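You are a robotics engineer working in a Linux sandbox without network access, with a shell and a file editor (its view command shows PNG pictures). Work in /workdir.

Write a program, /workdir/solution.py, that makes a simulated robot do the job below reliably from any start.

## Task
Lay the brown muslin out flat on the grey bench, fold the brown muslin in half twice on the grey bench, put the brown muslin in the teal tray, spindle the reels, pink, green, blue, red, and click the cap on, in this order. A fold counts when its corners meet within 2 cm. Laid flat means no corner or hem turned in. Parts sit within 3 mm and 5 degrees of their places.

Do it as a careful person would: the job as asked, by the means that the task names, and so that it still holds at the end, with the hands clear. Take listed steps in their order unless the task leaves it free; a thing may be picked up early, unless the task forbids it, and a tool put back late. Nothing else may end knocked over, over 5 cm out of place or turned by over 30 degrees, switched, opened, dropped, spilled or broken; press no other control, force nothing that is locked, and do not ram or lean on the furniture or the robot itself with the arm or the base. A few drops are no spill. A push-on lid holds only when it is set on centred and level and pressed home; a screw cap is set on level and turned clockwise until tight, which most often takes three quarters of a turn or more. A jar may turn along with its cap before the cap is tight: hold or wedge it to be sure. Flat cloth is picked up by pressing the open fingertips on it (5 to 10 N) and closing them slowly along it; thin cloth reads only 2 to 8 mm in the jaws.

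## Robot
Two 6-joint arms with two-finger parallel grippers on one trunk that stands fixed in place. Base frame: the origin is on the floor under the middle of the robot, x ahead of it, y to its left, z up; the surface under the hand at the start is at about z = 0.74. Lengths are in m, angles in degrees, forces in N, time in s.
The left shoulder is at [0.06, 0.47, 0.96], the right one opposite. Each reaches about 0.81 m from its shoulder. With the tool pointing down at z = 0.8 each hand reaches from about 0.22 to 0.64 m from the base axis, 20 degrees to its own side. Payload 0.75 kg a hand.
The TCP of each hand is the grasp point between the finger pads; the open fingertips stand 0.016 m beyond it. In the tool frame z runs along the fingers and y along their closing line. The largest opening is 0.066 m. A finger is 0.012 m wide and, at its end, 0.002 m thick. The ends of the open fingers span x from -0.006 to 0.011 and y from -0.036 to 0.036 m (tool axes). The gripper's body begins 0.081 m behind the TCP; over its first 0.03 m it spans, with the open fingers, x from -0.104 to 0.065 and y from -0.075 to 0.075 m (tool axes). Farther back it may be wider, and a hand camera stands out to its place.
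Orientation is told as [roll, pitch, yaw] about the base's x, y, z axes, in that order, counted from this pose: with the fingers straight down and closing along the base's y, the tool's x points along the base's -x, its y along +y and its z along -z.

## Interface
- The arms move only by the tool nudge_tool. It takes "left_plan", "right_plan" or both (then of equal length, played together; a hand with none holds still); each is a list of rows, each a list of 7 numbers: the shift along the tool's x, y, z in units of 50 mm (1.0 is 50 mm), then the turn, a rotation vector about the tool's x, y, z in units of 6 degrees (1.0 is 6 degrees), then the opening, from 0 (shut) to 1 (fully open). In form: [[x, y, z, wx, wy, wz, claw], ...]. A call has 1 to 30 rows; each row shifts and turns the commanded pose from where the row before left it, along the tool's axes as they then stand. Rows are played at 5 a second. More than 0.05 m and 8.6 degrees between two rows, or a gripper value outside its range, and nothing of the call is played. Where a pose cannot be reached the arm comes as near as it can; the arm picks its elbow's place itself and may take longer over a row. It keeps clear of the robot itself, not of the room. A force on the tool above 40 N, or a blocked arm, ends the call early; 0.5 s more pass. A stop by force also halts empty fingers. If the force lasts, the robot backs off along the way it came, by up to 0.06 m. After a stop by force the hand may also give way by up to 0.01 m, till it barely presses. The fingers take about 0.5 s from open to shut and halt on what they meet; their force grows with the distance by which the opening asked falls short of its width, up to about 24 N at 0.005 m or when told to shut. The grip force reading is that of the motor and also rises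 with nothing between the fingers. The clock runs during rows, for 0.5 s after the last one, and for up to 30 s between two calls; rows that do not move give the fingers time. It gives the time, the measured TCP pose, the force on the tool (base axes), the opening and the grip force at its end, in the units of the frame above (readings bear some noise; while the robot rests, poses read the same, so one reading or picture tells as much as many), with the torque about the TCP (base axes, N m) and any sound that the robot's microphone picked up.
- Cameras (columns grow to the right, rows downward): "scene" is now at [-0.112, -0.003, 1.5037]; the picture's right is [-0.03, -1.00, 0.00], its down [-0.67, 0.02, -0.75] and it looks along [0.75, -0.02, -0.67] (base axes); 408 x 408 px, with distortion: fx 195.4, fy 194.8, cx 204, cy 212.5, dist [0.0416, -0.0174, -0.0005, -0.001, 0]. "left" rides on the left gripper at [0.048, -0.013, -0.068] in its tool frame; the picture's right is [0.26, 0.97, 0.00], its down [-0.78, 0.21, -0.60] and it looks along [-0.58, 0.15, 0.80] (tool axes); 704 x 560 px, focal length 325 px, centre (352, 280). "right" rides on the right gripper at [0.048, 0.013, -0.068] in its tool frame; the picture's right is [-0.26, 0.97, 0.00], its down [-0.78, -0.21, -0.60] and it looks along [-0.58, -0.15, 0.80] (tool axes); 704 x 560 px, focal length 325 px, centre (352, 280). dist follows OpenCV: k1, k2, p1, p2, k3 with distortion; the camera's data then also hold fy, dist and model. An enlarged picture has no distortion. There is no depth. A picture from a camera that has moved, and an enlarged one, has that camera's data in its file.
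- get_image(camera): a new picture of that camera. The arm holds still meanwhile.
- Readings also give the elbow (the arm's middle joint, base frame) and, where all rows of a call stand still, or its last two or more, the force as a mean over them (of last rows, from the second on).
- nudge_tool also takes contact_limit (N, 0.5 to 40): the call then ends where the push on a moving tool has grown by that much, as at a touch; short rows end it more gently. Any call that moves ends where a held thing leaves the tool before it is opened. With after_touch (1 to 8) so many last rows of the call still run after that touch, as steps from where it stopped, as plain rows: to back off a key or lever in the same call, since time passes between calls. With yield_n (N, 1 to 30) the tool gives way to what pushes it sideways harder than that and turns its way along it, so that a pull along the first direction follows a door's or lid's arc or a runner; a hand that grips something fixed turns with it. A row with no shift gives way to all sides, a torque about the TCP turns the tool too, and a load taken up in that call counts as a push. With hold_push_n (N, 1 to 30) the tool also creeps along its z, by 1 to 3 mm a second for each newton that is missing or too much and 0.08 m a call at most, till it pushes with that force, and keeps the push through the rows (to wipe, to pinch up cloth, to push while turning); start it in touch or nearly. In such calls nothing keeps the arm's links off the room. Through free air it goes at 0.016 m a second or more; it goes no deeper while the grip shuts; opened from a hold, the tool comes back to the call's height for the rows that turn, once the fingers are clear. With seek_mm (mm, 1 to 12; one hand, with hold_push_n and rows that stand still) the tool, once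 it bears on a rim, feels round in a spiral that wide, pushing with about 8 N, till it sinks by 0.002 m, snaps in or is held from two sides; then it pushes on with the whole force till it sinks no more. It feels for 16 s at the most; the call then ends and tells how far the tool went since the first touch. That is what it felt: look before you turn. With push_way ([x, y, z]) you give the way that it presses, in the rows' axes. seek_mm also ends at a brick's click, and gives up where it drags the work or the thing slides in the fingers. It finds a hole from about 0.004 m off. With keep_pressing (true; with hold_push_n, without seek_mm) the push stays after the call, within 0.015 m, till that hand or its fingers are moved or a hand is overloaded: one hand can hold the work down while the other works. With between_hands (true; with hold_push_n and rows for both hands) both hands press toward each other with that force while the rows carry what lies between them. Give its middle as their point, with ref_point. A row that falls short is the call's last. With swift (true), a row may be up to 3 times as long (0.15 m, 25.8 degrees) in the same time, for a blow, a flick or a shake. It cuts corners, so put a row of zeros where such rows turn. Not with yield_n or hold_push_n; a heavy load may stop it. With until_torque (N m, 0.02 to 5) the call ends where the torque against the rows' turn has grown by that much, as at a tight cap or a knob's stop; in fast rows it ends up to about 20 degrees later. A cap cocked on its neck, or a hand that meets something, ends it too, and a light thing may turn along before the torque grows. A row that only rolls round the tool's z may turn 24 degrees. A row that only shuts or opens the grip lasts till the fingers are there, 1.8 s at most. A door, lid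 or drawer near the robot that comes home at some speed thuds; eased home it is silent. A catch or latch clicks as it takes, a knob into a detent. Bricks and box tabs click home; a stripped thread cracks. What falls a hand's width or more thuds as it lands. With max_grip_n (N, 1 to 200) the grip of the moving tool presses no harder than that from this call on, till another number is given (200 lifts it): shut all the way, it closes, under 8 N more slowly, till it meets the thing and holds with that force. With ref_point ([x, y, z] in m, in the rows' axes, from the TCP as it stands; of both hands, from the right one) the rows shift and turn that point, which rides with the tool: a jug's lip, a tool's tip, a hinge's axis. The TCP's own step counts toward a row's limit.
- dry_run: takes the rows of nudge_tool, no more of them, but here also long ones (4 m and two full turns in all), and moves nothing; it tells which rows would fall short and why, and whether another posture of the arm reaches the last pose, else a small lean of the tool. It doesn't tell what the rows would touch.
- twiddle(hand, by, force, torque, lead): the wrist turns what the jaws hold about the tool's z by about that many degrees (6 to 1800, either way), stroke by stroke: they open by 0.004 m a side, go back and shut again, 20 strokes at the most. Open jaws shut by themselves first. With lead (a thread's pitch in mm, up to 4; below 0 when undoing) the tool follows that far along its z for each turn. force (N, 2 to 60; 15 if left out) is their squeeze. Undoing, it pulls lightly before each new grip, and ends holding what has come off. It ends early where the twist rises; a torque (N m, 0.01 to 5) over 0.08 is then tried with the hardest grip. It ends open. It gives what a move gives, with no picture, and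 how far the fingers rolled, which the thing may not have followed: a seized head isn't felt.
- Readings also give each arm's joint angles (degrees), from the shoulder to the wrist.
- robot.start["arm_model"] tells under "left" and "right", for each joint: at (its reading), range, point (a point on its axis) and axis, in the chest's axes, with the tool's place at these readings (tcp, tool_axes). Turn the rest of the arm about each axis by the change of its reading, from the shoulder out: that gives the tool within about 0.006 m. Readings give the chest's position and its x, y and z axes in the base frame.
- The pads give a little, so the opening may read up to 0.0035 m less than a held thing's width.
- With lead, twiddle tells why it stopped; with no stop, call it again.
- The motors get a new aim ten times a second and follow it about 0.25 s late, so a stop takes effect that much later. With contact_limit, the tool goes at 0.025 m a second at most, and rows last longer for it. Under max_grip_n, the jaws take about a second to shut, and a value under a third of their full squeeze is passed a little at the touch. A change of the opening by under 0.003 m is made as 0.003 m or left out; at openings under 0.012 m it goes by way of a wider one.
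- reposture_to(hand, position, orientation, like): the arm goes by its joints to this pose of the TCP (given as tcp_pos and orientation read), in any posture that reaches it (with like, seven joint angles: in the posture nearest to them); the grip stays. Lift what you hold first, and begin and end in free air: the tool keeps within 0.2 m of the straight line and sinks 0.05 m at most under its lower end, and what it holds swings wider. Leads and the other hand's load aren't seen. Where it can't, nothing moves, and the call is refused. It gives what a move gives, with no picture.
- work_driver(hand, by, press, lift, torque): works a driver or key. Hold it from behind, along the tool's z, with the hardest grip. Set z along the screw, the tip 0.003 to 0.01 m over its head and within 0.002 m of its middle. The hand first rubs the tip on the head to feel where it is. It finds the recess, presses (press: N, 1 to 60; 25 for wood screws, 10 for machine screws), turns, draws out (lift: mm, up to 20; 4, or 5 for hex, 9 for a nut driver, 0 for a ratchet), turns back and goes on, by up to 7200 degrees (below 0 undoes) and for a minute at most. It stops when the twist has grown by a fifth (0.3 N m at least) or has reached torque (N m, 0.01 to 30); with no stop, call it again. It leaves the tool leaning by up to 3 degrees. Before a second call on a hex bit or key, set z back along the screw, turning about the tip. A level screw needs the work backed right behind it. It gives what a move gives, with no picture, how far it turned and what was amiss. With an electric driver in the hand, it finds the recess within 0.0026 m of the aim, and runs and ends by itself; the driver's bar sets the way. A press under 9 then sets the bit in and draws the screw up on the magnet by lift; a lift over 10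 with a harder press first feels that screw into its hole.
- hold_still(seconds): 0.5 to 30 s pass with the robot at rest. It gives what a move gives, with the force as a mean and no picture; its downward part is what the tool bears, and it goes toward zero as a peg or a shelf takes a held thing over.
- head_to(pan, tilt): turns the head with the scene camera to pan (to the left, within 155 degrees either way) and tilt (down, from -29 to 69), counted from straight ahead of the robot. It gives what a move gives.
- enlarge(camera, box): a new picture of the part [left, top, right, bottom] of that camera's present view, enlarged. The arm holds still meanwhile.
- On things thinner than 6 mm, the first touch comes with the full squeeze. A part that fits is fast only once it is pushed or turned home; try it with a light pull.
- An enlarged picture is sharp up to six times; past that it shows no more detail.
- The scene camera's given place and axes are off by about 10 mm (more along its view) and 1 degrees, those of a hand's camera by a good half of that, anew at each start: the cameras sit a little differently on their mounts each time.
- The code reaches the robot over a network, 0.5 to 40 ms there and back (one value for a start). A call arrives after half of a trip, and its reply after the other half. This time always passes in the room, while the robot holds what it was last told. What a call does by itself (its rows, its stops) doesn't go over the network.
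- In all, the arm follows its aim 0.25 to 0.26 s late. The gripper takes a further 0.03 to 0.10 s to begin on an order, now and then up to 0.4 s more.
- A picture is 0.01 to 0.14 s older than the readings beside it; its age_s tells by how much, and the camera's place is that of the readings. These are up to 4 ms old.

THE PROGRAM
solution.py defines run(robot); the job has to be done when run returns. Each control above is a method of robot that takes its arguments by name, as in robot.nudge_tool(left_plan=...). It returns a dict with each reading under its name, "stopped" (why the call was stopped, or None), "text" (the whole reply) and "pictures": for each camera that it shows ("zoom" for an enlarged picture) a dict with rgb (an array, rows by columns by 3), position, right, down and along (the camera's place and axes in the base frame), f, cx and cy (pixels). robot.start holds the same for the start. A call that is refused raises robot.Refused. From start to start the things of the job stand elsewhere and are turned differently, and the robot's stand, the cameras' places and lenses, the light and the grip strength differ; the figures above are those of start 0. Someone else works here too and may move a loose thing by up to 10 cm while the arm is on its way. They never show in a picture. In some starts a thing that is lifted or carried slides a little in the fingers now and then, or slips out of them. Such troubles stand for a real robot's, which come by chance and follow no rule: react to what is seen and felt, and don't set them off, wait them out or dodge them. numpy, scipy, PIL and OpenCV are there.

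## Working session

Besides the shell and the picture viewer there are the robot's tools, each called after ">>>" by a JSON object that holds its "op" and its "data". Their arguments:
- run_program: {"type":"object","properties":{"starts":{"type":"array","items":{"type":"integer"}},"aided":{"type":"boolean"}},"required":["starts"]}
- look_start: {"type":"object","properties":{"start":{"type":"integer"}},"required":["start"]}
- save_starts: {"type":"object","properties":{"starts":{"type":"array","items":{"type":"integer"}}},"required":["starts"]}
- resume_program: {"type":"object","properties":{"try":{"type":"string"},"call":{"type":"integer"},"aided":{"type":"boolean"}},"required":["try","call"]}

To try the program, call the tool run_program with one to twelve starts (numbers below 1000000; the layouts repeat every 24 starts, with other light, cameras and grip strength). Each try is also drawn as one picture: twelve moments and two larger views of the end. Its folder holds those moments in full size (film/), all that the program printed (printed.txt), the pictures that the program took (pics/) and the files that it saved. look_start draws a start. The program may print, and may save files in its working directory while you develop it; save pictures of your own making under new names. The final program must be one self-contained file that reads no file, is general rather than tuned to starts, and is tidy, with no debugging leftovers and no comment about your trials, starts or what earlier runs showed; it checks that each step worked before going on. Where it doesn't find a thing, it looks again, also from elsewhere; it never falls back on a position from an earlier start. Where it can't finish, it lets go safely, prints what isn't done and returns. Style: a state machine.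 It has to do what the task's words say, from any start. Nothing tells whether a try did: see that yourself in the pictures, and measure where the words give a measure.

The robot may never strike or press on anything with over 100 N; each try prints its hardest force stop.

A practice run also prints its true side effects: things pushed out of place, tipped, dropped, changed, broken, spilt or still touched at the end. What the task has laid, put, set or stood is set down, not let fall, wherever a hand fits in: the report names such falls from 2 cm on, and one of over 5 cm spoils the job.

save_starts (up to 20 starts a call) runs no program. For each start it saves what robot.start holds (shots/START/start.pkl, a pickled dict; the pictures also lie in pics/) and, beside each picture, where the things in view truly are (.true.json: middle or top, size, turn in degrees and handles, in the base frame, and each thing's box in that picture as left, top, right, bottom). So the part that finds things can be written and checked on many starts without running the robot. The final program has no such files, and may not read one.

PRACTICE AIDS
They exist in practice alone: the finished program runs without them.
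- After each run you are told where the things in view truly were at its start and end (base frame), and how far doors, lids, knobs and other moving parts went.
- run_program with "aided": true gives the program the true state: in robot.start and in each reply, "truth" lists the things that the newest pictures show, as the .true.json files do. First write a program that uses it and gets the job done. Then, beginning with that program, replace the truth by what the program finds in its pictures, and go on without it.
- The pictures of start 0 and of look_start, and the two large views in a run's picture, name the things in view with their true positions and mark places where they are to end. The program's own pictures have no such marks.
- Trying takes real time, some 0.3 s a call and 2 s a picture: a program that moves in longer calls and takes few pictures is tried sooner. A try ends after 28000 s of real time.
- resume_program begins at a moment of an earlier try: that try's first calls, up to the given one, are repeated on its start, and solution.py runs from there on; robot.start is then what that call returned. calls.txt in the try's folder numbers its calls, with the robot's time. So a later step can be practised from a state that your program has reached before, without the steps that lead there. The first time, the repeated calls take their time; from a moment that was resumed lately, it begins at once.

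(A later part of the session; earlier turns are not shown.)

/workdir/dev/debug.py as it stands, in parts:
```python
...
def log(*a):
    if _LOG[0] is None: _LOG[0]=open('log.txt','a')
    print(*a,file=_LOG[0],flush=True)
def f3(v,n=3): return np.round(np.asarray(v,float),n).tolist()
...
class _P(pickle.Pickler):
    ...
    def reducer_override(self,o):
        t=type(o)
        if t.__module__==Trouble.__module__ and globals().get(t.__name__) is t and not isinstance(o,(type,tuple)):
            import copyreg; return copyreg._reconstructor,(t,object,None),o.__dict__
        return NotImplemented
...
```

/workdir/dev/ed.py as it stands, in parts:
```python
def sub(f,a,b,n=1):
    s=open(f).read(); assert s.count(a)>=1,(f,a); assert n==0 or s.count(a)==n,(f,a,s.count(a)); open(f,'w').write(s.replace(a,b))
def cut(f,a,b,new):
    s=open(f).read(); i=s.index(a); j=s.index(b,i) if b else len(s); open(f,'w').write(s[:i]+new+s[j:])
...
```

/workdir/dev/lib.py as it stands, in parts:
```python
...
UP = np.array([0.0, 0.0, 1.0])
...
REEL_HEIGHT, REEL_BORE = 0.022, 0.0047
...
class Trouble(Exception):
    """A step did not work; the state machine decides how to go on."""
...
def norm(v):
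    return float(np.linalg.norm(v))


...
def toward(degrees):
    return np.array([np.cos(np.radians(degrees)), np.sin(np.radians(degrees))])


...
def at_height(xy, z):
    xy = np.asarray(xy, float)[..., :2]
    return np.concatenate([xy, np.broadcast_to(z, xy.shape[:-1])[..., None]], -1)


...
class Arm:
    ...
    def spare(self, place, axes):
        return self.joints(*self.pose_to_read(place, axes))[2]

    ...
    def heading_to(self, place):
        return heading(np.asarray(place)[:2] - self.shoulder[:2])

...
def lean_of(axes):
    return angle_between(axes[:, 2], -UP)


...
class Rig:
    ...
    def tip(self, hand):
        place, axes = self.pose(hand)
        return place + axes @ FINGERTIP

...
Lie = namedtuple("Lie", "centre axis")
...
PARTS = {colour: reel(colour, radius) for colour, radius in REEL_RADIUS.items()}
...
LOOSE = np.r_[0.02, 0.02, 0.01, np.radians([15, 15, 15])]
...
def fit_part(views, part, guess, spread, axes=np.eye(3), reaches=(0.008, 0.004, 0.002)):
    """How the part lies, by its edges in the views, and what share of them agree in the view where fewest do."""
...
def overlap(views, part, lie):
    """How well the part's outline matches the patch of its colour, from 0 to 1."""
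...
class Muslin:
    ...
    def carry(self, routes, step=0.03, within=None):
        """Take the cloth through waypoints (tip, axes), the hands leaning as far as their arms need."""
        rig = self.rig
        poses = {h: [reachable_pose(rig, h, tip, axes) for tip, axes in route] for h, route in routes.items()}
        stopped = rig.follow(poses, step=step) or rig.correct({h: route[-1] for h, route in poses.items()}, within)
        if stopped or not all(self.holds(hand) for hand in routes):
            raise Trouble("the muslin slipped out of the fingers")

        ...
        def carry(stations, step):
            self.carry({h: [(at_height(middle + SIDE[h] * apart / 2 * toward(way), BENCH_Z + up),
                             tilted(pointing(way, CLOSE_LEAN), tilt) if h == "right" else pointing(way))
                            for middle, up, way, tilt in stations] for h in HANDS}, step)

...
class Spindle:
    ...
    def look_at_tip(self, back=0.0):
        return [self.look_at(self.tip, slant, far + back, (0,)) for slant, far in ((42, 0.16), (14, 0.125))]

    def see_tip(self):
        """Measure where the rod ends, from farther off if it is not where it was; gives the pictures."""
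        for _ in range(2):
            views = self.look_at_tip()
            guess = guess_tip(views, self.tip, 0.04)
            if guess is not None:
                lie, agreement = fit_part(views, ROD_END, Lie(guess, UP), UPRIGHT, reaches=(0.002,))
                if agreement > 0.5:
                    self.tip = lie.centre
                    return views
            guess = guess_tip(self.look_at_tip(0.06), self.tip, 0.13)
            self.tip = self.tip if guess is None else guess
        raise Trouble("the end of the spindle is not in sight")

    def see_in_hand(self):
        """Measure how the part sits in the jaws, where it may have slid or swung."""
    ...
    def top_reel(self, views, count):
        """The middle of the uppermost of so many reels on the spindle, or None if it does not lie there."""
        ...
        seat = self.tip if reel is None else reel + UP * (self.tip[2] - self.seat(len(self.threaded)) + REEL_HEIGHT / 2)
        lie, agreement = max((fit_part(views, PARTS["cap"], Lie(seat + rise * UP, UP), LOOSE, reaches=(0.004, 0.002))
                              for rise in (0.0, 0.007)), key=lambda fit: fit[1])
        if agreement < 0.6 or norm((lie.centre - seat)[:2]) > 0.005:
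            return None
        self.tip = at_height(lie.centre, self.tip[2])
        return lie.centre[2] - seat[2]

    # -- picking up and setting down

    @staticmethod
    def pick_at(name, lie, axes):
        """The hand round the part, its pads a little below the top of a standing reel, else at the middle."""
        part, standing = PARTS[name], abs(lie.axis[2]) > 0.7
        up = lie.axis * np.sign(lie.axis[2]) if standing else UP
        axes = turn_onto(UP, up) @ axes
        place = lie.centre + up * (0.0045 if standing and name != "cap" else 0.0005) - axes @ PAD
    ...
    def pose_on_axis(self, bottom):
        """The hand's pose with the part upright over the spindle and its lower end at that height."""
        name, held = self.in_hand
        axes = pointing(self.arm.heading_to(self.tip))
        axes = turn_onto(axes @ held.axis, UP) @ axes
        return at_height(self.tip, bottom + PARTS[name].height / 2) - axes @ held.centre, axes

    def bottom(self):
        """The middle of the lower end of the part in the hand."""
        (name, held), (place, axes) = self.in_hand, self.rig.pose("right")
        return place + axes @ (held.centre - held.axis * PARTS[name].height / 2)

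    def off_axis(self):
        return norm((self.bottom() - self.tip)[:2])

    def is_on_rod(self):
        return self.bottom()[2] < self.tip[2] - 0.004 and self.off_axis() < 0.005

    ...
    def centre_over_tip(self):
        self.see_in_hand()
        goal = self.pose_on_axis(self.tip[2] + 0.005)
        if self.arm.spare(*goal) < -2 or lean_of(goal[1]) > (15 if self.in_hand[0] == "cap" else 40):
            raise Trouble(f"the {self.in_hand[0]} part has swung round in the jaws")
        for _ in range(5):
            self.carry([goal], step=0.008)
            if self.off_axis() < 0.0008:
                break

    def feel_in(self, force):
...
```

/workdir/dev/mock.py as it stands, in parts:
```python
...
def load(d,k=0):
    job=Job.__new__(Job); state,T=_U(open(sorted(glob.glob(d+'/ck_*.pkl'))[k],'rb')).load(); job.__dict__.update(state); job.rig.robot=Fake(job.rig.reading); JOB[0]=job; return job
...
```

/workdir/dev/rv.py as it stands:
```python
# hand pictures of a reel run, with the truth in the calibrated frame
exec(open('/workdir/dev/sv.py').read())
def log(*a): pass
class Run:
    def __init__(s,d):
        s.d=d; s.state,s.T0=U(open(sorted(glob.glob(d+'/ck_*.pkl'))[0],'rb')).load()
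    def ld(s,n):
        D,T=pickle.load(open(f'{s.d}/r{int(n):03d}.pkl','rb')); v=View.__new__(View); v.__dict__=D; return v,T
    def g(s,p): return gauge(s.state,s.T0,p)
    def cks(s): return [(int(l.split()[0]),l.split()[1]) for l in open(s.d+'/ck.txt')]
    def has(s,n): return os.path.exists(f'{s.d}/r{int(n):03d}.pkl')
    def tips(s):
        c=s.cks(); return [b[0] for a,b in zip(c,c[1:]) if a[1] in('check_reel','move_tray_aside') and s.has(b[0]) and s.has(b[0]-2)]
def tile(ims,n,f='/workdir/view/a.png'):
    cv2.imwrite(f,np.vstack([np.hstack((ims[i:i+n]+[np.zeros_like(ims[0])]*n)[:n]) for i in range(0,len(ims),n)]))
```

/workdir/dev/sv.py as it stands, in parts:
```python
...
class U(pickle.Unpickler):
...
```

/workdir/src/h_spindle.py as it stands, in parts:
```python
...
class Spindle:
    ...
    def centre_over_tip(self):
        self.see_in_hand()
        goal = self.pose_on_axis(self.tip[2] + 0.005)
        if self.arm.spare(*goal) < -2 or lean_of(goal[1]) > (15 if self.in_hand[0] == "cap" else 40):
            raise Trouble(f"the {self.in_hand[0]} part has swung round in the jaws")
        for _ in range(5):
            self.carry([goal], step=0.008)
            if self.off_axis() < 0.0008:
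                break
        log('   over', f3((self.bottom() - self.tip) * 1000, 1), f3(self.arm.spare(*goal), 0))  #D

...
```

```bash
cd /workdir && export OMP_NUM_THREADS=1 && sed -i 's/if t.__module__==Trouble.__module__ and globals().get(t.__name__) is t and not isinstance(o,(type,tuple)):/if isinstance(o,Exception): return str,(str(o),)\n        if t.__module__==Trouble.__module__ and globals().get(t.__name__) is t and not isinstance(o,(type,tuple)):/' dev/debug.py && cat > /tmp/v2.py <<'E'
exec(open('/workdir/dev/rv.py').read())
for d in sorted(glob.glob('/workdir/runs/11[45]_start*')):
    if not os.path.exists(d+'/ck.txt'): continue
    c=[(int(l.split()[0]),l.split()[1]) for l in open(d+'/ck.txt')]
    k=0; sp=None
    for n,name in c:
        try: state,_=U(open(f'{d}/ck_{n:04d}_{name}.pkl','rb')).load(); sp=state['spindle']
        except Exception as e: pass
        if name!='check_cap' or k>3: continue
        k+=1
        R=Run(d)
        ns=[m for m in range(n+1,n+7) if R.has(m)][:2]
        if len(ns)<2: continue
        views=[R.ld(m)[0] for m in ns]; T=R.ld(ns[1])[1]
        reel=sp.top_reel(views,4)
        seat = sp.tip if reel is None else reel + UP * (sp.tip[2] - sp.seat(4) + REEL_HEIGHT / 2)
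        fits=[fit_part(views, PARTS["cap"], Lie(seat + rise * UP, UP), LOOSE, reaches=(0.004, 0.002)) for rise in (0.0, 0.007)]
        cap=[v for k_,v in T.items() if 'cap' in k_]
        print(d[-12:],ns,reel is not None,[(f3((l.centre-seat)*1000,1),f3(a,2),f3(overlap(views,PARTS['cap'],l),2)) for l,a in fits], f3(cap[0]['centre']) if cap else '')
E
python /tmp/v2.py; grep -hE 'over|entered|felt|seated' runs/115_start28/log.txt | head -12 | cut -c1-150;  grep -hE 'over \[|entered|felt|seated' runs/115_start{25,26,31,44}/log.txt | grep -v hover | cut -c1-130
```

```text
/114_start24 [268, 270] False [([7.5, 0.1, 10.5], 0.94, 0.95), ([7.5, 0.1, 10.5], 0.94, 0.95)] [0.564, -0.246, 0.861]
/114_start26 [250, 252] False [([0.0, 0.0, 0.0], 0.0, 0.03), ([-0.0, -0.0, 7.0], 0.0, 0.03)] [0.448, 0.019, 0.761]
/114_start26 [278, 280] False [([0.0, 0.0, 0.0], 0.0, 0.03), ([5.6, -6.1, 4.5], 0.0, 0.02)] [0.448, 0.019, 0.761]
/114_start26 [306, 308] False [([0.0, 0.0, 0.0], 0.0, 0.03), ([4.1, -9.4, 8.3], 0.0, 0.02)] [0.448, 0.019, 0.761]
/114_start31 [237, 239] False [([0.2, 0.6, -0.8], 0.19, 0.0), ([-0.4, 0.6, 7.0], 0.17, 0.0)] [0.449, -0.158, 0.748]
/114_start31 [262, 264] True [([-6.1, 1.5, 8.1], 0.21, 0.31), ([-4.1, 0.8, 11.5], 0.17, 0.37)] [0.574, -0.231, 0.862]
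/114_start36 [228, 230] False [([0.0, 0.0, 0.0], 0.0, 0.0), ([0.0, 0.0, 7.0], 0.0, 0.0)] [0.279, -0.034, 0.751]
/114_start36 [282, 284] True [([0.3, 0.3, -0.0], 0.98, 0.96), ([0.3, 0.3, -0.0], 0.98, 0.96)] [0.514, -0.192, 0.861]
/115_start25 [211, 213] True [([1.0, 0.9, -1.5], 0.54, 0.95), ([0.8, 1.0, -1.3], 0.56, 0.96)] [0.564, -0.244, 0.861]
/115_start25 [233, 235] True [([3.3, 0.9, -2.7], 0.35, 0.83), ([6.2, 2.0, -5.5], 0.58, 0.83)] [0.564, -0.244, 0.861]
/115_start25 [255, 257] True [([2.9, 0.9, -2.7], 0.54, 0.87), ([4.7, 1.4, 0.7], 0.4, 0.8)] [0.564, -0.244, 0.861]
/115_start25 [277, 279] True [([1.4, 0.5, -1.6], 0.54, 0.92), ([1.3, 1.4, 5.2], 0.38, 0.81)] [0.564, -0.244, 0.861]
/115_start26 [230, 232] True [([3.0, 0.9, -4.7], 0.06, 0.14), ([2.1, -0.2, 5.5], 0.17, 0.13)] [0.352, -0.067, 0.748]
/115_start26 [263, 265] True [([1.0, -0.4, -0.3], 0.94, 0.95), ([1.0, -0.4, -0.3], 0.94, 0.95)] [0.51, -0.196, 0.861]
/115_start28 [282, 284] False [([0.3, -0.2, -3.8], 0.19, 0.13), ([0.7, 0.2, -5.0], 0.17, 0.14)] [0.397, -0.115, 0.748]
/115_start28 [325, 327] False [([1.6, 0.4, -4.4], 0.25, 0.14), ([3.6, 0.6, -2.1], 0.21, 0.15)] [0.4, -0.116, 0.748]
/115_start28 [341, 343] False [([0.3, 0.1, -4.6], 0.19, 0.14), ([3.5, 0.1, -1.4], 0.31, 0.16)] [0.373, -0.057, 0.748]
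/115_start28 [385, 387] False [([0.4, 0.9, -3.9], 0.17, 0.14), ([1.8, 0.2, 1.6], 0.25, 0.14)] [0.406, -0.124, 0.748]
/115_start31 [200, 202] True [([0.8, -0.1, -1.2], 0.92, 0.94), ([0.8, -0.1, -1.2], 0.92, 0.94)] [0.561, -0.244, 0.86]
/115_start44 [239, 241] True [([2.6, 0.7, -1.4], 0.0, 0.14), ([0.1, 1.3, 6.0], 0.08, 0.12)] [0.348, -0.064, 0.748]
/115_start44 [271, 273] True [([0.3, -0.6, 0.2], 0.94, 0.96), ([0.3, -0.6, 0.2], 0.94, 0.96)] [0.51, -0.195, 0.861]
   hover [0.6, 0.4, -1.7] 0.98
   over [0.3, -0.2, 7.0] 9.0
   entered [1.3, 1.0, -0.1] [67 t99.0] right tip[0.5651, -0.2511, 0.8675] lean1 F[-3.1, -0.4, 11.0] w0.0542
   felt [-1.5, 1.1, -85.9] [68 t109.8] right tip[0.562, -0.2512, 0.7817] lean4 F[-0.4, -3.0, 1.4] w0.0542 ['the right tool went since the first touch:
   seated [-1.1, 1.3, 6.1] [74 t114.6] right tip[0.5627, -0.2508, 0.7757] lean1 F[-7.5, -3.0, 1.5] w0.0541
   hover [-0.5, 0.9, 0.3] 1.0
   over [-0.8, -0.1, 3.7] 9.0
   entered [2.5, 1.7, 2.6] [99 t143.1] right tip[0.5667, -0.2499, 0.8669] lean2 F[-3.6, -2.0, 17.2] w0.0493
   felt [3.8, 5.6, -71.6] [100 t151.6] right tip[0.5673, -0.2467, 0.7926] lean7 F[-4.8, -4.3, 9.5] w0.0492 ['the right tool went since the first touch
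   over [-0.2, 0.1, 4.2] 9.0
   entered [3.6, 1.6, 4.1] [106 t157.8] right tip[0.5682, -0.2497, 0.8677] lean6 F[-1.8, -2.3, 16.4] w0.0492
   felt [4.8, -0.8, 4.4] [107 t174.6] right tip[0.5694, -0.252, 0.868] lean6 F[8.2, 1.6, 7.3] w0.0492 ['the right tool went since the first touch: [0.
   over [0.1, -0.1, 4.9] 9.0
   entered [-1.0, -1.2, -10.0] [68 t100.3] right tip[0.5571, -0.2479, 0.8575] lean1 F[-2.5, -1.3, -0.7] w0.053
   seated [-0.9, -0.8, 2.0] [70 t103.6] right tip[0.5572, -0.2475, 0.7714] lean1 F[-8.0, -3.8, 4.8] w0.053
   over [-0.5, -0.5, 5.4] 9.0
   entered [0.4, 0.3, -5.2] [93 t130.5] right tip[0.5573, -0.247, 0.8609] lean1 F[0.0, 1.0, 1.1] w0.0508
   seated [1.0, 1.1, 3.9] [96 t134.2] right tip[0.5579, -0.2462, 0.7941] lean1 F[-4.4, -2.9, 3.7] w0.0508
   over [-0.5, -0.9, 3.9] 9.0
   entered [-1.4, -0.2, -15.1] [125 t169.6] right tip[0.5581, -0.2453, 0.8521] lean10 F[-0.7, -0.9, 0.7] w0.046
   seated [0.5, -0.0, 2.7] [131 t174.8] right tip[0.5598, -0.2452, 0.816] lean11 F[-2.7, -1.4, 12.7] w0.0459
   over [0.7, 0.1, 5.9] 9.0
   entered [0.5, 0.5, -0.5] [153 t200.5] right tip[0.5595, -0.2456, 0.8678] lean1 F[-3.2, -0.6, 18.3] w0.0417
   felt [2.7, 1.7, -30.5] [154 t218.8] right tip[0.5618, -0.2442, 0.8377] lean1 F[-0.2, -2.3, 11.0] w0.0416 ['the right tool went 
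   seated [2.7, 1.7, 1.5] [154 t218.8] right tip[0.5618, -0.2442, 0.8377] lean1 F[-0.2, -2.3, 11.0] w0.0416
   over [-0.5, -0.2, 3.4] 9.0
   felt [1.3, -0.0, -9.1] [206 t294.2] right tip[0.5641, -0.2447, 0.8515] lean1 F[2.2, 0.5, 6.8] w0.0198 ['the right tool went sin
   over [0.6, 0.2, 6.3] 9.0
   entered [-0.7, -0.0, -12.9] [64 t94.2] right tip[0.5133, -0.1908, 0.8576] lean1 F[-0.3, 0.6, 3.0] w0.0547
   seated [-0.8, -0.9, -0.4] [70 t100.5] right tip[0.5131, -0.1917, 0.7721] lean1 F[-4.5, -2.6, 1.9] w0.0547
   over [-0.4, -0.1, 1.7] 9.0
   entered [1.4, 0.9, -9.7] [92 t126.9] right tip[0.5127, -0.1924, 0.8562] lean1 F[0.0, -0.9, 2.2] w0.05
   seated [0.8, 0.5, 2.7] [97 t132.3] right tip[0.512, -0.1929, 0.7926] lean0 F[-3.0, -1.5, 2.9] w0.05
   over [0.5, 0.6, 5.0] 9.0
   entered [2.0, 3.0, 0.2] [122 t158.9] right tip[0.5155, -0.1893, 0.8722] lean4 F[-1.8, 0.7, 13.9] w0.046
   felt [0.8, 1.5, -53.4] [123 t167.3] right tip[0.514, -0.1911, 0.8186] lean6 F[-1.3, -0.6, 0.9] w0.0459 ['the right tool went si
   seated [0.8, 1.5, 0.6] [123 t167.3] right tip[0.514, -0.1911, 0.8186] lean6 F[-1.3, -0.6, 0.9] w0.0459
   over [-0.5, -0.1, 1.4] 9.0
   entered [-0.5, -0.7, -12.7] [145 t191.9] right tip[0.5133, -0.1924, 0.8591] lean1 F[0.7, 0.4, 2.1] w0.0421
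   seated [0.3, -0.8, 1.2] [149 t195.2] right tip[0.514, -0.1924, 0.841] lean1 F[1.7, 0.6, 0.5] w0.0421
   over [1.3, 0.7, 8.5] 9.0
   felt [11.7, 5.6, -11.7] [215 t284.4] right tip[0.5264, -0.1858, 0.8523] lean5 F[0.8, -1.2, 4.7] w0.0195 ['the right tool went s
   over [-0.2, -0.4, 2.7] 9.0
   felt [2.9, 1.4, -6.1] [258 t335.2] right tip[0.5151, -0.1914, 0.8545] lean2 F[-4.1, -2.6, -4.7] w0.0202 ['the right tool went s
   over [-0.6, -0.2, 6.9] 9.0
   entered [0.5, 0.9, -4.8] [70 t100.2] right tip[0.562, -0.2457, 0.8656] lean1 F[0.5, 0.8, 0.7] w0.0547
   seated [-0.2, 0.4, 1.7] [73 t104.2] right tip[0.5614, -0.2461, 0.7741] lean1 F[0.1, 1.2, 0.6] w0.0547
   over [-0.6, 0.4, -4.0] 9.0
   entered [0.5, 0.2, -9.1] [101 t135.1] right tip[0.5639, -0.2453, 0.8617] lean0 F[7.6, 3.5, -0.5] w0.0504
   seated [-0.4, -0.6, 0.6] [103 t138.2] right tip[0.563, -0.2461, 0.7954] lean0 F[-0.6, -0.1, 2.1] w0.0504
   over [0.6, -0.3, 6.4] 9.0
   entered [1.6, 1.1, -7.6] [129 t165.7] right tip[0.5654, -0.2444, 0.8619] lean3 F[0.0, 0.3, 2.3] w0.0465
   seated [0.7, 0.4, 1.9] [131 t168.2] right tip[0.5645, -0.2451, 0.8174] lean2 F[-3.2, -0.1, 3.1] w0.0465
   over [1.5, 0.0, 6.3] 9.0
   entered [5.2, 1.6, -0.8] [161 t200.7] right tip[0.5664, -0.2449, 0.8688] lean11 F[2.8, -0.5, 12.2] w0.0421
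   felt [4.3, 1.8, -16.5] [162 t205.1] right tip[0.5655, -0.2447, 0.8531] lean11 F[-1.0, -0.2, 0.8] w0.0421 ['the right tool went 
   seated [1.0, 0.8, 1.5] [164 t207.4] right tip[0.5623, -0.2457, 0.839] lean10 F[0.1, 1.2, 2.9] w0.0419
   over [-2.6, 0.3, 2.6] 9.0
   felt [3.0, 1.2, -9.6] [195 t241.7] right tip[0.566, -0.2441, 0.8521] lean1 F[2.2, 1.5, 6.4] w0.0198 ['the right tool went since
   over [-0.3, 0.3, -1.4] 9.0
   entered [-0.8, -0.2, -9.1] [69 t98.6] right tip[0.5132, -0.1998, 0.8617] lean0 F[1.2, 0.4, 1.8] w0.0543
   seated [-1.1, -0.5, -0.2] [71 t102.3] right tip[0.5129, -0.2002, 0.7726] lean0 F[-2.4, -1.6, 1.2] w0.0543
   over [-0.6, 0.3, 4.8] 9.0
   entered [0.5, -0.9, -7.2] [94 t127.7] right tip[0.5151, -0.2001, 0.862] lean1 F[0.1, 0.8, 0.3] w0.0509
   seated [-0.3, 0.2, 0.1] [96 t130.5] right tip[0.5143, -0.199, 0.7933] lean0 F[-3.9, -2.8, 0.8] w0.0509
   over [0.6, -0.0, 5.1] 9.0
   entered [0.1, -0.3, -7.9] [121 t157.7] right tip[0.5126, -0.2008, 0.8573] lean1 F[1.1, 1.2, 1.6] w0.0464
   seated [-0.6, -0.8, 0.6] [124 t160.8] right tip[0.512, -0.2013, 0.8118] lean1 F[-1.6, -0.5, 2.4] w0.0464
   over [0.3, -0.6, -0.9] 9.0
   entered [-0.3, -0.8, -11.2] [149 t188.6] right tip[0.5131, -0.2011, 0.8578] lean1 F[-2.6, -1.3, 0.8] w0.0426
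   seated [0.1, 0.5, 0.1] [151 t190.5] right tip[0.5134, -0.1998, 0.8371] lean1 F[0.4, 1.7, 8.0] w0.0426
   over [0.2, -0.3, 6.9] 9.0
   felt [9.7, 4.7, -11.3] [224 t297.1] right tip[0.5243, -0.1945, 0.8523] lean7 F[-3.0, -2.1, 2.2] w0.0194 ['the right tool went s
   over [0.2, -0.7, 5.7] 9.0
   felt [1.9, 0.9, -10.1] [266 t349.8] right tip[0.5161, -0.1987, 0.8522] lean1 F[-2.6, -3.2, 2.6] w0.0198 ['the right tool went s
```

```bash
cd /workdir && export OMP_NUM_THREADS=1 && cat > /tmp/e1.py <<'E'
exec(open('/workdir/dev/ed.py').read())
cut(H,'        views = self.look_at_tip()\n        reel = self.top_reel(views, len(self.threaded))','    # -- picking up and setting down','''        views, cap, count = self.look_at_tip(), PARTS["cap"], len(self.threaded)
        fits = [fit_part(views, cap, Lie(self.tip + rise * UP, UP), LOOSE, reaches=(0.004, 0.002))[0] for rise in (0.0, 0.007)]
        match, centre = max(((overlap(views, cap, lie), lie.centre) for lie in fits), key=lambda fit: fit[0])
        log('   cap', f3((centre - self.tip) * 1000, 1), f3(match, 2))  #D
        if match < 0.75 or norm((centre - self.tip)[:2]) > 0.009:
            return None
        self.tip = at_height(centre, self.tip[2])
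        reel = self.top_reel(views, count)
        return centre[2] - self.tip[2] - (0.0 if reel is None else reel[2] + REEL_HEIGHT / 2 - self.seat(count))

''')
sub(H,'''        return self.bottom()[2] < self.tip[2] - 0.004 and self.off_axis() < 0.005''','''        return self.bottom()[2] < self.tip[2] - 0.004 and self.off_axis() < PARTS[self.in_hand[0]].radius / 2''')
sub(H,'''        self.see_in_hand()
        goal = self.pose_on_axis(self.tip[2] + 0.005)
        if self.arm.spare(*goal) < -2 or lean_of(goal[1]) > (15 if self.in_hand[0] == "cap" else 40):
            raise Trouble(f"the {self.in_hand[0]} part has swung round in the jaws")
        for _ in range(5):
            self.carry([goal], step=0.008)
            if self.off_axis() < 0.0008:
                break
''','''        """Hold the part just above the rod, and a little short of it, since the arm creeps outward as it presses."""
        self.see_in_hand()
        name, (place, axes) = self.in_hand[0], self.pose_on_axis(self.tip[2] + 0.005)
        if self.arm.spare(place, axes) < -2 or lean_of(axes) > (15 if name == "cap" else 40):
            raise Trouble(f"the {name} part has swung round in the jaws")
        short = at_height((0.0014 if name == "cap" else 0.0005) * toward(self.arm.heading_to(self.tip)), 0.0)
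        for _ in range(8):
            self.carry([(place - short, axes)], step=0.008)
            if norm((self.bottom() + short - self.tip)[:2]) < 0.0008:
                break
''')
sub(H,"f3(self.arm.spare(*goal), 0))  #D","f3(self.arm.spare(place, axes), 0))  #D")
E
cat dev/ed.py; python /tmp/e1.py; cat dev/cyc.py; python dev/cyc.py runs/115_start{14,12,0}
```

```text
def sub(f,a,b,n=1):
    s=open(f).read(); assert s.count(a)>=1,(f,a); assert n==0 or s.count(a)==n,(f,a,s.count(a)); open(f,'w').write(s.replace(a,b))
def cut(f,a,b,new):
    s=open(f).read(); i=s.index(a); j=s.index(b,i) if b else len(s); open(f,'w').write(s[:i]+new+s[j:])
A,B,C,D,E,F,G,H,Y=['/workdir/src/'+x+'.py' for x in 'a_geometry b_rig c_vision d_calibration e_handling f_parts g_muslin h_spindle y_job'.split()]
# each cycle: trail (with the right hand's spot), triangle (left hand's spot), rough lay
import sys,pickle,glob,os,re,numpy as np,cv2
exec(open('/workdir/dev/lib.py').read())
cell=float(os.environ.get('CELL',0.0025)); rows=[]
def crop(d,n,spots,tag):
    D,T=pickle.load(open(f'{d}/{n}.pkl','rb')); v=View.__new__(View); v.__dict__=D
    c=np.array(T['brown muslin']['centre'][:2]); ch=Chart(c-(0.19,0.26),c+(0.19,0.26),cell); ch.shape=(int(0.52/cell),int(0.38/cell))
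    im=ch.draw(v,v.rgb,BENCH_Z)
    for p in np.array(T['brown muslin']['own_corners']): cv2.circle(im,tuple(int(a) for a in ch.to_cells(p)),2,(0,0,255),-1)
    for p in spots: cv2.circle(im,tuple(int(a) for a in ch.to_cells(p)),4,(255,0,0),1)
    im=np.ascontiguousarray(im.transpose(1,0,2)[::-1,::-1,::-1]); cv2.putText(im,tag,(2,12),0,0.4,(0,0,255),1); return im
for d in sys.argv[1:]:
    ev=[]
    for l in open(d+'/log.txt'):
        if re.match(r's\d+ share',l): ev.append([l.split()[0],[],''])
        elif l.startswith('  pressed') and ev: ev[-1][1].append(eval(re.search(r'\[[^\]]*\]',l).group()))
        elif l.startswith('  trail') and ev: ev[-1][2]='t'
        elif l.startswith('  lay rough') and ev: ev[-1][2]='r'
    for i in range(len(ev)-2):
        if ev[i][2]=='t' and ev[i+1][2]=='r': rows+=[crop(d,e[0],e[1],d.split('/')[-1].replace('_start',' ')+':'+e[0][1:]) for e in ev[i:i+3]]
n=int(os.environ.get('N',9))
cv2.imwrite('/workdir/view/a.png',np.vstack([np.hstack((rows[i:i+n]+[np.zeros_like(rows[0])]*n)[:n]) for i in range(0,len(rows),n)]))
```

View /workdir/view/a.png

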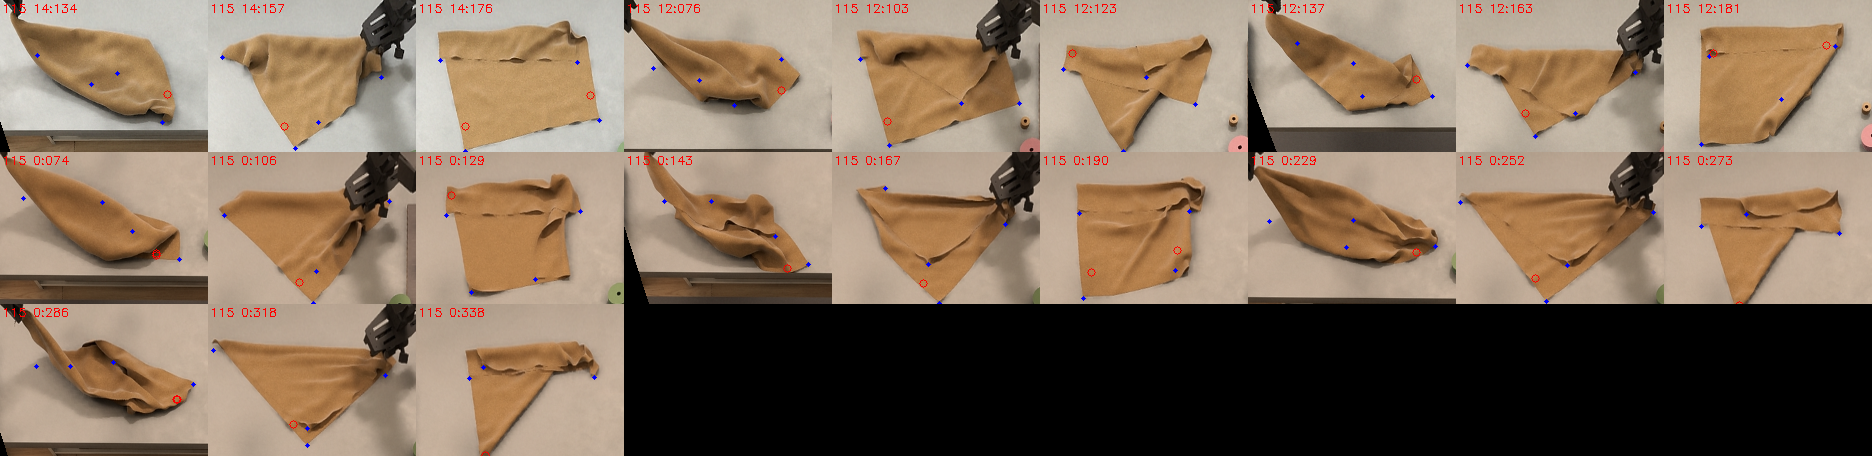

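```bash
cd /workdir && export OMP_NUM_THREADS=1 && grep -E '^s[0-9]+ share|lay fine|press \[|drawn|checkpoint' runs/115_start14/log.txt | sed -n '18,62p' | cut -c1-190; cat dev/crop2.py
```

```text
  lay fine 0.321
== checkpoint 196 overhang 314.1
s197 share 0.57 (0.279,-0.048 a82 c2.7 b0.0) (0.528,-0.012 a71 c3.1 b3.4) (0.538,0.298 a86 c0.9 b3.9) (0.279,0.282 a123 c2.6 b0.0)
  press [201 t322.2] left tip[0.4785, 0.2633, 0.7444] lean0 F[-5.1, 2.6, 19.6] w0.0077
  press [205 t329.5] right tip[0.4439, -0.0194, 0.7466] lean30 F[-3.5, -4.4, 14.7] w0.0074
  drawn [206 t332.6] left tip[0.602, 0.2543, 0.7438] lean0 F[-8.9, 2.9, 13.4] w0.0075 [206 t332.6] right tip[0.5667, -0.008, 0.7452] lean30 F[-6.8, -3.0, 13.9] w0.0078
== checkpoint 208 move_tray_aside 337.7
== checkpoint 209 spread 337.7
s210 share 0.95 (0.307,-0.051 a92 c0.7 b0.0) (0.656,-0.019 a98 c2.5 b3.5) (0.659,0.292 a84 c1.0 b3.5) (0.306,0.300 a93 c0.8 b0.0)
  lay fine 0.325
== checkpoint 232 overhang 369.9
s233 share 0.59 (0.292,-0.054 a92 c3.9 b1.8) (0.541,-0.018 a69 c1.5 b5.1) (0.535,0.305 a91 c1.6 b2.2) (0.279,0.314 a96 c6.3 b7.7)
  press [237 t377.8] left tip[0.4788, 0.262, 0.7443] lean0 F[-2.9, 1.0, 14.8] w0.0077
  press [241 t385.6] right tip[0.4502, -0.0211, 0.7468] lean30 F[-3.4, -6.2, 15.8] w0.0074
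  drawn [242 t388.7] left tip[0.603, 0.2574, 0.7437] lean0 F[-3.6, 0.3, 9.4] w0.0076 [242 t388.7] right tip[0.5659, -0.0082, 0.7452] lean30 F[-5.9, -3.5, 13.8] w0.0078
== checkpoint 244 move_tray_aside 393.9
== checkpoint 245 spread 393.9
s246 share 0.97 (0.304,-0.043 a94 c0.8 b0.0) (0.654,-0.017 a97 c2.3 b4.0) (0.657,0.301 a85 c0.9 b2.9) (0.306,0.307 a95 c0.7 b0.0)
  lay fine 0.324
== checkpoint 267 overhang 427.4
s268 share 0.59 (0.293,-0.049 a103 c4.0 b0.0) (0.539,-0.013 a70 c1.4 b4.6) (0.536,0.304 a89 c0.9 b2.5) (0.279,0.302 a125 c3.6 b0.0)
  press [272 t435.3] left tip[0.479, 0.2615, 0.7444] lean0 F[-2.9, 1.8, 14.5] w0.0078
  press [276 t442.8] right tip[0.4475, -0.0203, 0.7467] lean30 F[-3.1, -3.1, 13.4] w0.0075
  drawn [277 t445.8] left tip[0.6024, 0.2545, 0.7437] lean0 F[-8.5, 1.4, 10.5] w0.0077 [277 t445.8] right tip[0.5642, -0.0083, 0.7452] lean30 F[-7.6, -2.5, 13.6] w0.0079
== checkpoint 279 move_tray_aside 451.0
== checkpoint 280 spread 451.0
s281 share 0.96 (0.307,-0.047 a94 c1.0 b0.0) (0.655,-0.016 a101 c2.3 b2.3) (0.656,0.300 a84 c0.9 b2.9) (0.306,0.304 a94 c1.0 b0.0)
  lay fine 0.325
== checkpoint 304 overhang 489.1
s305 share 0.56 (0.279,-0.053 a84 c3.0 b0.0) (0.514,-0.014 a75 c2.5 b1.7) (0.535,0.288 a88 c0.7 b1.9) (0.279,0.285 a124 c2.3 b0.0)
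  press [309 t497.0] left tip[0.475, 0.2623, 0.7445] lean0 F[-3.3, 1.7, 20.8] w0.0078
  press [313 t504.6] right tip[0.4359, -0.0197, 0.7467] lean30 F[-2.8, -4.8, 15.2] w0.0074
  drawn [314 t507.8] left tip[0.6022, 0.2543, 0.7436] lean0 F[-7.3, 2.1, 13.8] w0.0075 [314 t507.8] right tip[0.5632, -0.0055, 0.7451] lean30 F[-7.5, -1.6, 15.4] w0.0077
== checkpoint 316 move_tray_aside 512.9
== checkpoint 317 spread 512.9
s318 share 0.96 (0.297,-0.047 a93 c0.6 b1.6) (0.648,-0.032 a98 c2.0 b0.0) (0.660,0.286 a85 c0.6 b2.9) (0.311,0.304 a94 c0.9 b0.0)
  lay fine 0.327
== checkpoint 340 overhang 546.7
s341 share 0.6 (0.289,-0.056 a100 c4.3 b2.8) (0.537,-0.020 a72 c1.1 b5.5) (0.539,0.299 a88 c0.7 b2.6) (0.279,0.298 a124 c4.2 b0.0)
  press [345 t554.8] left tip[0.4828, 0.2616, 0.7444] lean0 F[-4.3, 2.2, 16.7] w0.0077
  press [349 t562.4] right tip[0.4475, -0.0199, 0.7466] lean30 F[-0.8, -2.3, 15.1] w0.0072
  drawn [350 t565.4] left tip[0.6022, 0.2544, 0.7437] lean0 F[-8.4, 1.4, 10.7] w0.0076 [350 t565.4] right tip[0.5647, -0.0069, 0.7453] lean30 F[-7.0, -2.7, 14.2] w0.0075
== checkpoint 352 move_tray_aside 570.5
== checkpoint 353 spread 570.5
s354 share 0.96 (0.308,-0.049 a100 c0.7 b2.7) (0.655,-0.026 a98 c2.1 b2.2) (0.655,0.295 a84 c0.7 b2.9) (0.303,0.299 a93 c0.6 b0.0)
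import sys,pickle,glob,os,numpy as np,cv2
exec(open('/workdir/dev/lib.py').read())
ims=[]
cell=float(os.environ.get('CELL',0.001)); run=sys.argv[1]
for a in sys.argv[2:]:
    s,n=a.split(':'); f=f'/workdir/runs/{run}_start{s}/s{n}.pkl'
    D,T=pickle.load(open(f,'rb')); v=View.__new__(View); v.__dict__=D
    c=np.array(T['brown muslin']['centre'][:2]) if 'brown muslin' in T else np.array([0.47,0.1])
    ch=Chart(c-0.215,c+0.215,cell); ch.shape=(int(0.43/cell),)*2
    im=np.ascontiguousarray(ch.draw(v,v.rgb,BENCH_Z).transpose(1,0,2)[::-1,::-1,::-1])
    cv2.putText(im,a,(2,14),0,0.5,(0,0,255),1); ims.append(im)
n=int(os.environ.get('N',4))
cv2.imwrite('/workdir/view/a.png',np.vstack([np.hstack((ims[i:i+n]+[np.zeros_like(ims[0])]*n)[:n]) for i in range(0,len(ims),n)]))
```

```bash
cd /workdir && export OMP_NUM_THREADS=1 && N=3 CELL=0.0008 python dev/crop2.py 115 14:176 14:197 14:210 14:233 14:246 14:354
```

```text
(no output)
```

View /workdir/view/a.png

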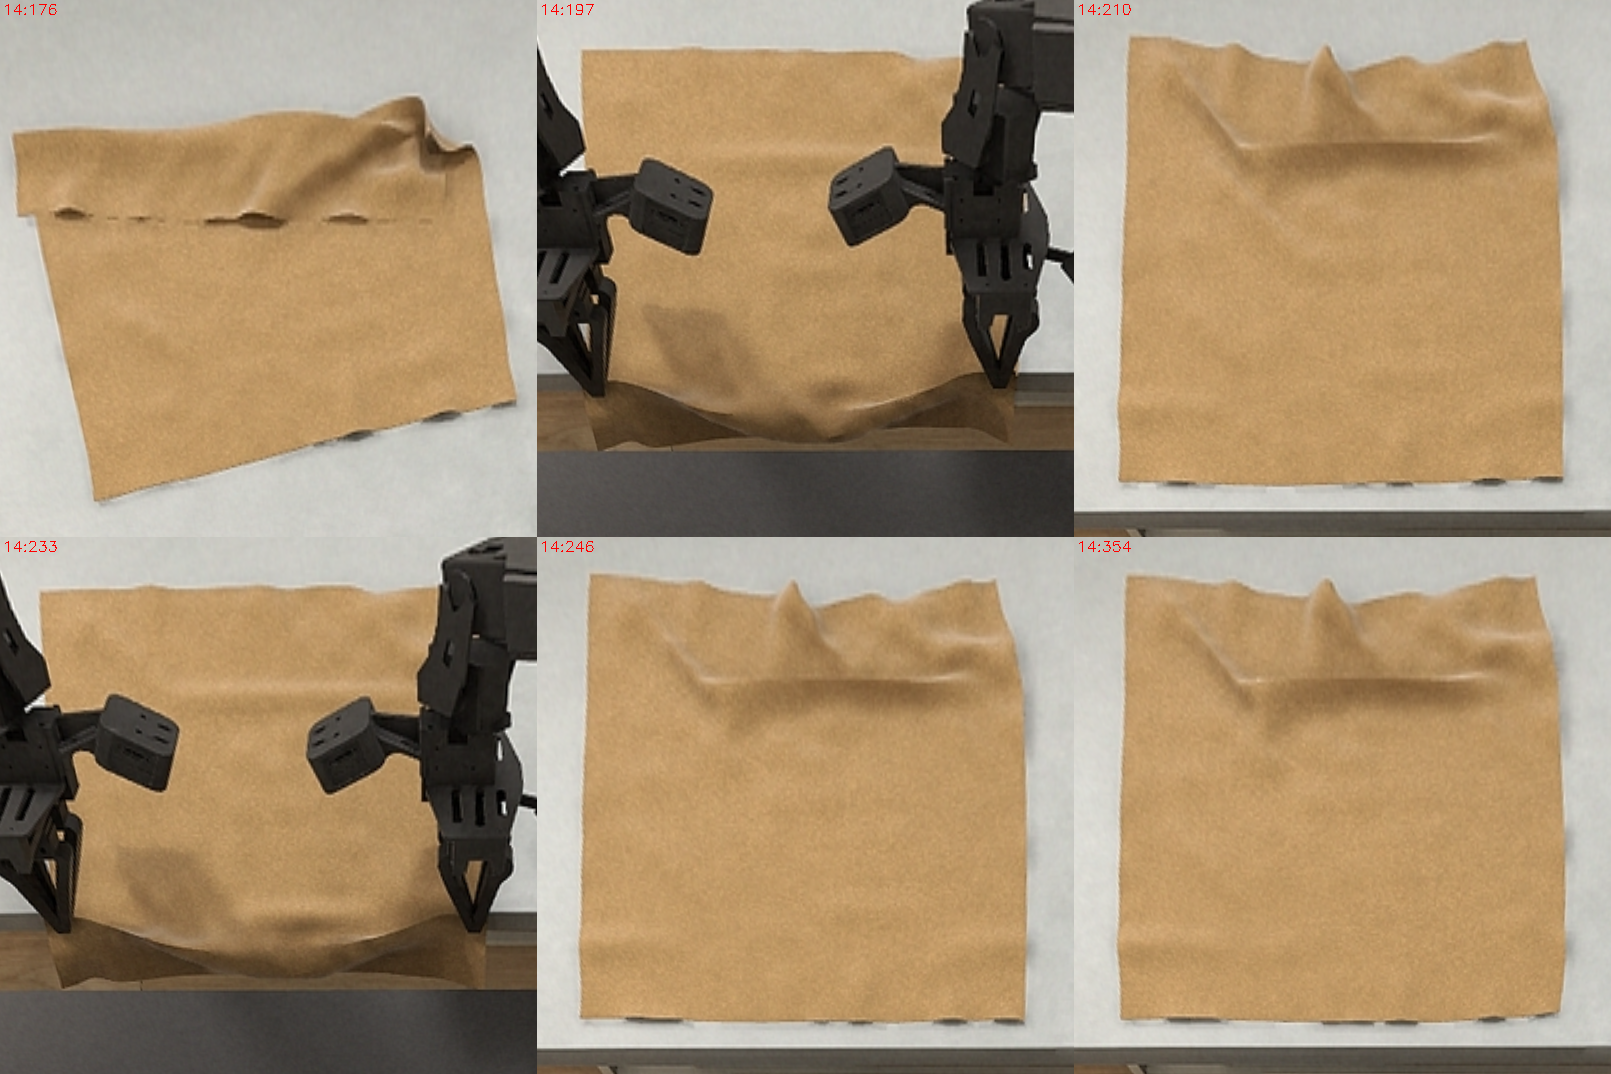

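```bash
cd /workdir && export OMP_NUM_THREADS=1 && awk '/checkpoint [0-9]+ fold_once/{p=1} p' runs/115_start12/log.txt | head -48 | cut -c1-230; ls runs/115_start12 | grep -E '^[hgs](2[6-9]|3)[0-9]+.png' | tr '\n' ' '; grep -n -A22 'def leaned_to_reach' src/a_geometry.py; grep -n -A14 'def level_grip' src/a_geometry.py;  grep -n -A14 'def pressing_pose' src/a_geometry.py
```

```text
== checkpoint 283 fold_once 457.9
s284 share 0.96 (0.254,-0.061 a90 c0.7 b3.6) (0.589,-0.050 a86 c2.0 b1.9) (0.588,0.289 a95 c1.0 b0.0) (0.237,0.288 a95 c0.9 b3.2)
     true [[0.59, -0.055, 0.741], [0.253, -0.06, 0.741], [0.238, 0.288, 0.744], [0.588, 0.287, 0.751]] open 0.94 top 0.758
  pressed edge [0.413, 0.28] yaw -89 [292 t468.0] left tip[0.4151, 0.2803, 0.7452] lean1 F[3.5, -0.6, 12.1] w0.0418
  shut [294 t472.8] left tip[0.414, 0.2795, 0.7628] lean0 F[0.5, 0.2, -2.4] w0.0019
  pressed edge [0.421, -0.039] yaw 91 [301 t478.2] right tip[0.4202, -0.0379, 0.7436] lean0 F[2.0, 2.0, 10.1] w0.0419
  shut [303 t483.3] right tip[0.4194, -0.0362, 0.7626] lean0 F[2.9, 2.6, -2.3] w0.0018
== checkpoint 304 gripped 483.3
   lifted [-7.0, 1.0, -14.0] [7.0, -1.0, 1.0] low [0.427, -0.058] [0.411, 0.289] top 0.954
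   once [-7.0, 0.0, 1.0] [1.0, 2.0, -6.0] low [0.245, -0.07] [0.241, 0.28] top 0.755
== checkpoint 312 fold_twice 504.2
s313 share 0.5 (0.237,-0.070 a94 c1.0 b2.9) (0.403,-0.070 a97 c1.7 b3.2) (0.421,0.278 a86 c1.0 b0.0) (0.242,0.280 a96 c0.9 b0.0)
     true [[0.238, -0.07, 0.745], [0.245, -0.07, 0.744], [0.241, 0.28, 0.747], [0.242, 0.282, 0.741]] open 0.49 top 0.755
   folded 1 [-10.0, -3.0, 3.0, -1.0] 1.0
  pressed edge [0.397, 0.104] yaw 0 [321 t514.0] left tip[0.3955, 0.104, 0.7443] lean0 F[-0.3, -0.1, 7.6] w0.0418
  shut [323 t518.0] left tip[0.3952, 0.1037, 0.762] lean1 F[0.2, 0.2, -2.3] w0.0018
  ridge [0.256, 0.105] [0.018, -0.0] [336 t528.3] right tip[0.2687, 0.1074, 0.7499] lean24 F[1.2, 6.7, -0.3] w0.0419
  shut [337 t529.3] right tip[0.2687, 0.1075, 0.7497] lean24 F[1.9, 6.4, 0.2] w0.0029
== checkpoint 338 gripped2 529.3
   lifted [14.0, -13.0, -21.0] [16.0, -6.0, -4.0] [10.0, -5.0, -17.0] low [0.243, 0.124] [0.243, 0.124] [0.243, 0.124] top 0.963
   laid [-20.0, 16.0, -7.0] [1.0, 11.0, -6.0] [-17.0, 11.0, -7.0] low [0.269, -0.074] [0.269, -0.074] [0.269, -0.074] top 0.762
== checkpoint 347 fetch_tray 549.6
s348 share 0.27 (0.250,-0.065 a106 c5.0 b6.0) (0.441,-0.044 a87 c1.0 b7.8) (0.414,0.124 a93 c0.8 b0.0) (0.243,0.113 a101 c3.6 b4.2)
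     true [[0.249, -0.058, 0.741], [0.27, -0.063, 0.742], [0.269, -0.074, 0.748], [0.252, -0.063, 0.741]] open 0.27 top 0.762
   folded 2 [16.0, -6.0, -4.0, 2.0] 1.07
== checkpoint 348 move_tray_aside 549.6
  tray [0.365, 0.621, 0.6] true [0.366, 0.622, 0.755]
== checkpoint 349 spread 549.6
s350 share 0.27 (0.250,-0.066 a106 c5.0 b6.2) (0.441,-0.043 a86 c1.2 b8.2) (0.414,0.124 a93 c0.8 b0.0) (0.243,0.112 a101 c3.5 b4.0)
     true [[0.249, -0.058, 0.741], [0.27, -0.063, 0.742], [0.269, -0.074, 0.748], [0.252, -0.063, 0.741]] open 0.27 top 0.762
  pressed across [0.394, 0.107] yaw -125 [357 t561.0] left tip[0.3954, 0.1065, 0.7431] lean0 F[2.7, -3.3, 9.9] w0.0659
  shut [359 t567.9] left tip[0.3956, 0.1066, 0.7602] lean0 F[1.6, -0.6, -2.0] w0.0019
s364 share 0.16 (0.419,0.237 a129 c1.2 b0.0) (0.482,0.203 a65 c1.7 b10.0) (0.581,0.424 a57 c2.7 b5.8) (0.543,0.425 a152 c2.7 b0.0)
     true [[0.437, 0.248, 0.746], [0.468, 0.258, 0.741], [0.481, 0.209, 0.741], [0.462, 0.224, 0.741]] open 0.11 top 0.878
  trail 0.157 0
s369 share 0.15 (0.515,0.060 a180 c1.9 b151.6) (0.493,0.199 a63 c2.2 b11.0) (0.529,0.358 a136 c2.3 b0.0) (0.441,0.394 a135 c4.4 b0.0)
     true [[0.437, 0.247, 0.744], [0.466, 0.258, 0.742], [0.491, 0.207, 0.742], [0.47, 0.222, 0.741]] open 0.14 top 0.801
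  pressed across [0.476, 0.214] yaw -62 [375 t593.4] left tip[0.4755, 0.214, 0.7435] lean0 F[0.7, -0.8, 10.4] w0.0654
  shut [377 t603.5] left tip[0.4753, 0.2161, 0.7598] lean0 F[-0.4, 0.2, -2.9] w0.0022
s382 share 0.23 (0.331,0.180 a102 c1.5 b5.1) (0.371,0.154 a131 c5.8 b0.0) (0.526,0.471 a59 c3.7 b7.9) (0.516,0.468 a84 c8.1 b2.7)
     true [[0.331, 0.179, 0.76], [0.361, 0.172, 0.748], [0.43, 0.362, 0.853], [0.417, 0.373, 0.837]] open 0.18 top 0.865
  trail 0.227 0
s387 share 0.21 (0.331,0.181 a104 c1.6 b3.9) (0.436,0.188 a148 c6.4 b0.0) (0.490,0.424 a94 c5.4 b8.3) (0.389,0.399 a176 c0.9 b0.0)
     true [[0.331, 0.179, 0.761], [0.361, 0.174, 0.748], [0.426, 0.374, 0.788], [0.42, 0.387, 0.767]] open 0.2 top 0.799
  pressed across [0.372, 0.149] yaw -95 [394 t639.2] left tip[0.373, 0.1504, 0.7436] lean0 F[1.0, -0.2, 8.4] w0.0658
  shut [396 t643.5] left tip[0.3719, 0.1505, 0.7611] lean0 F[0.4, -0.6, -2.5] w0.0014
s401 share 0.36 (0.292,0.116 a142 c0.7 b0.0) (0.372,0.056 a101 c4.7 b6.0) (0.545,0.463 a35 c2.8 b19.3) (0.368,0.404 a148 c1.4 b0.0)
     true [[0.405, 0.339, 0.836], [0.31, 0.212, 0.749], [0.36, 0.059, 0.758], [0.369, 0.226, 0.752]] open 0.3 top 0.868
g265.png g294.png g303.png g323.png g337.png g359.png g377.png g396.png h286.png h296.png h315.png h326.png h352.png h371.png h389.png s270.png s283.png s284.png s313.png s348.png s350.png s364.png s369.png s382.png s387.png 255:    def leaned_to_reach(self, tip, axes, most=90):
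256-        """These axes, leaned from or toward the shoulder just far enough for the fingertips to reach tip, or None."""
257-        pivot = at_height(-perp(toward(self.heading_to(tip))), 0.0)
258-        sense = 1 if norm((tip - self.shoulder)[:2]) > 0.3 else -1
259-        for lean in sense * np.arange(0, most + 1, 3):
260-            leaned = turn(pivot * np.radians(lean)) @ axes
261-            if self.reaches(tip, leaned):
262-                return leaned
263-        return None
264-
265-    def level_grip(self, tip, yaw, least=0.0):
266-        """The most upright axes of that yaw that put both fingertips level at tip, or None."""
267-        if abs(wrap(yaw - self.heading_to(tip))) <= 125:
268-            for lean in np.arange(least, 40, 3):
269-                if all(self.reaches(tip + UP * rise, pointing(yaw, lean)) for rise in (-0.015, 0.02)):
270-                    return pointing(yaw, lean)
271-        return None
272-
273-
274-def tip_pose(tip, axes):
275-    return np.asarray(tip, float) - axes @ FINGERTIP, axes
276-
277-
265:    def level_grip(self, tip, yaw, least=0.0):
266-        """The most upright axes of that yaw that put both fingertips level at tip, or None."""
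267-        if abs(wrap(yaw - self.heading_to(tip))) <= 125:
268-            for lean in np.arange(least, 40, 3):
269-                if all(self.reaches(tip + UP * rise, pointing(yaw, lean)) for rise in (-0.015, 0.02)):
270-                    return pointing(yaw, lean)
271-        return None
272-
273-
274-def tip_pose(tip, axes):
275-    return np.asarray(tip, float) - axes @ FINGERTIP, axes
276-
277-
278-def lean_of(axes):
279-    return angle_between(axes[:, 2], -UP)
228:    def pressing_pose(self, place, axes, force):
229-        """Where to send the soft arm so that it stays at this pose and bears on what it touches with that force."""
230-        points, ways, _ = self.joints(place, axes)
231-        return self.turned((place, axes), np.cross(ways, place + axes @ FINGERTIP - points) @ force / self.JOINT_STIFFNESS)
232-
233-    def dead_band(self, place):
234-        """How far friction lets each joint trail its command; at the shoulder it grows with the load."""
235-        return np.radians([0.12, 0.25 + 1.1 * norm((place - self.shoulder)[:2]), 0.41, 0.23, 0.25, 0.13])
236-
237-    def turned(self, pose, turns):
238-        """The pose after small turns of the joints."""
239-        points, ways, _ = self.joints(*pose)
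240-        return pose[0] + turns @ np.cross(ways, pose[0] - points), turn(turns @ ways) @ pose[1]
241-
242-    def turns_between(self, pose, other):
```

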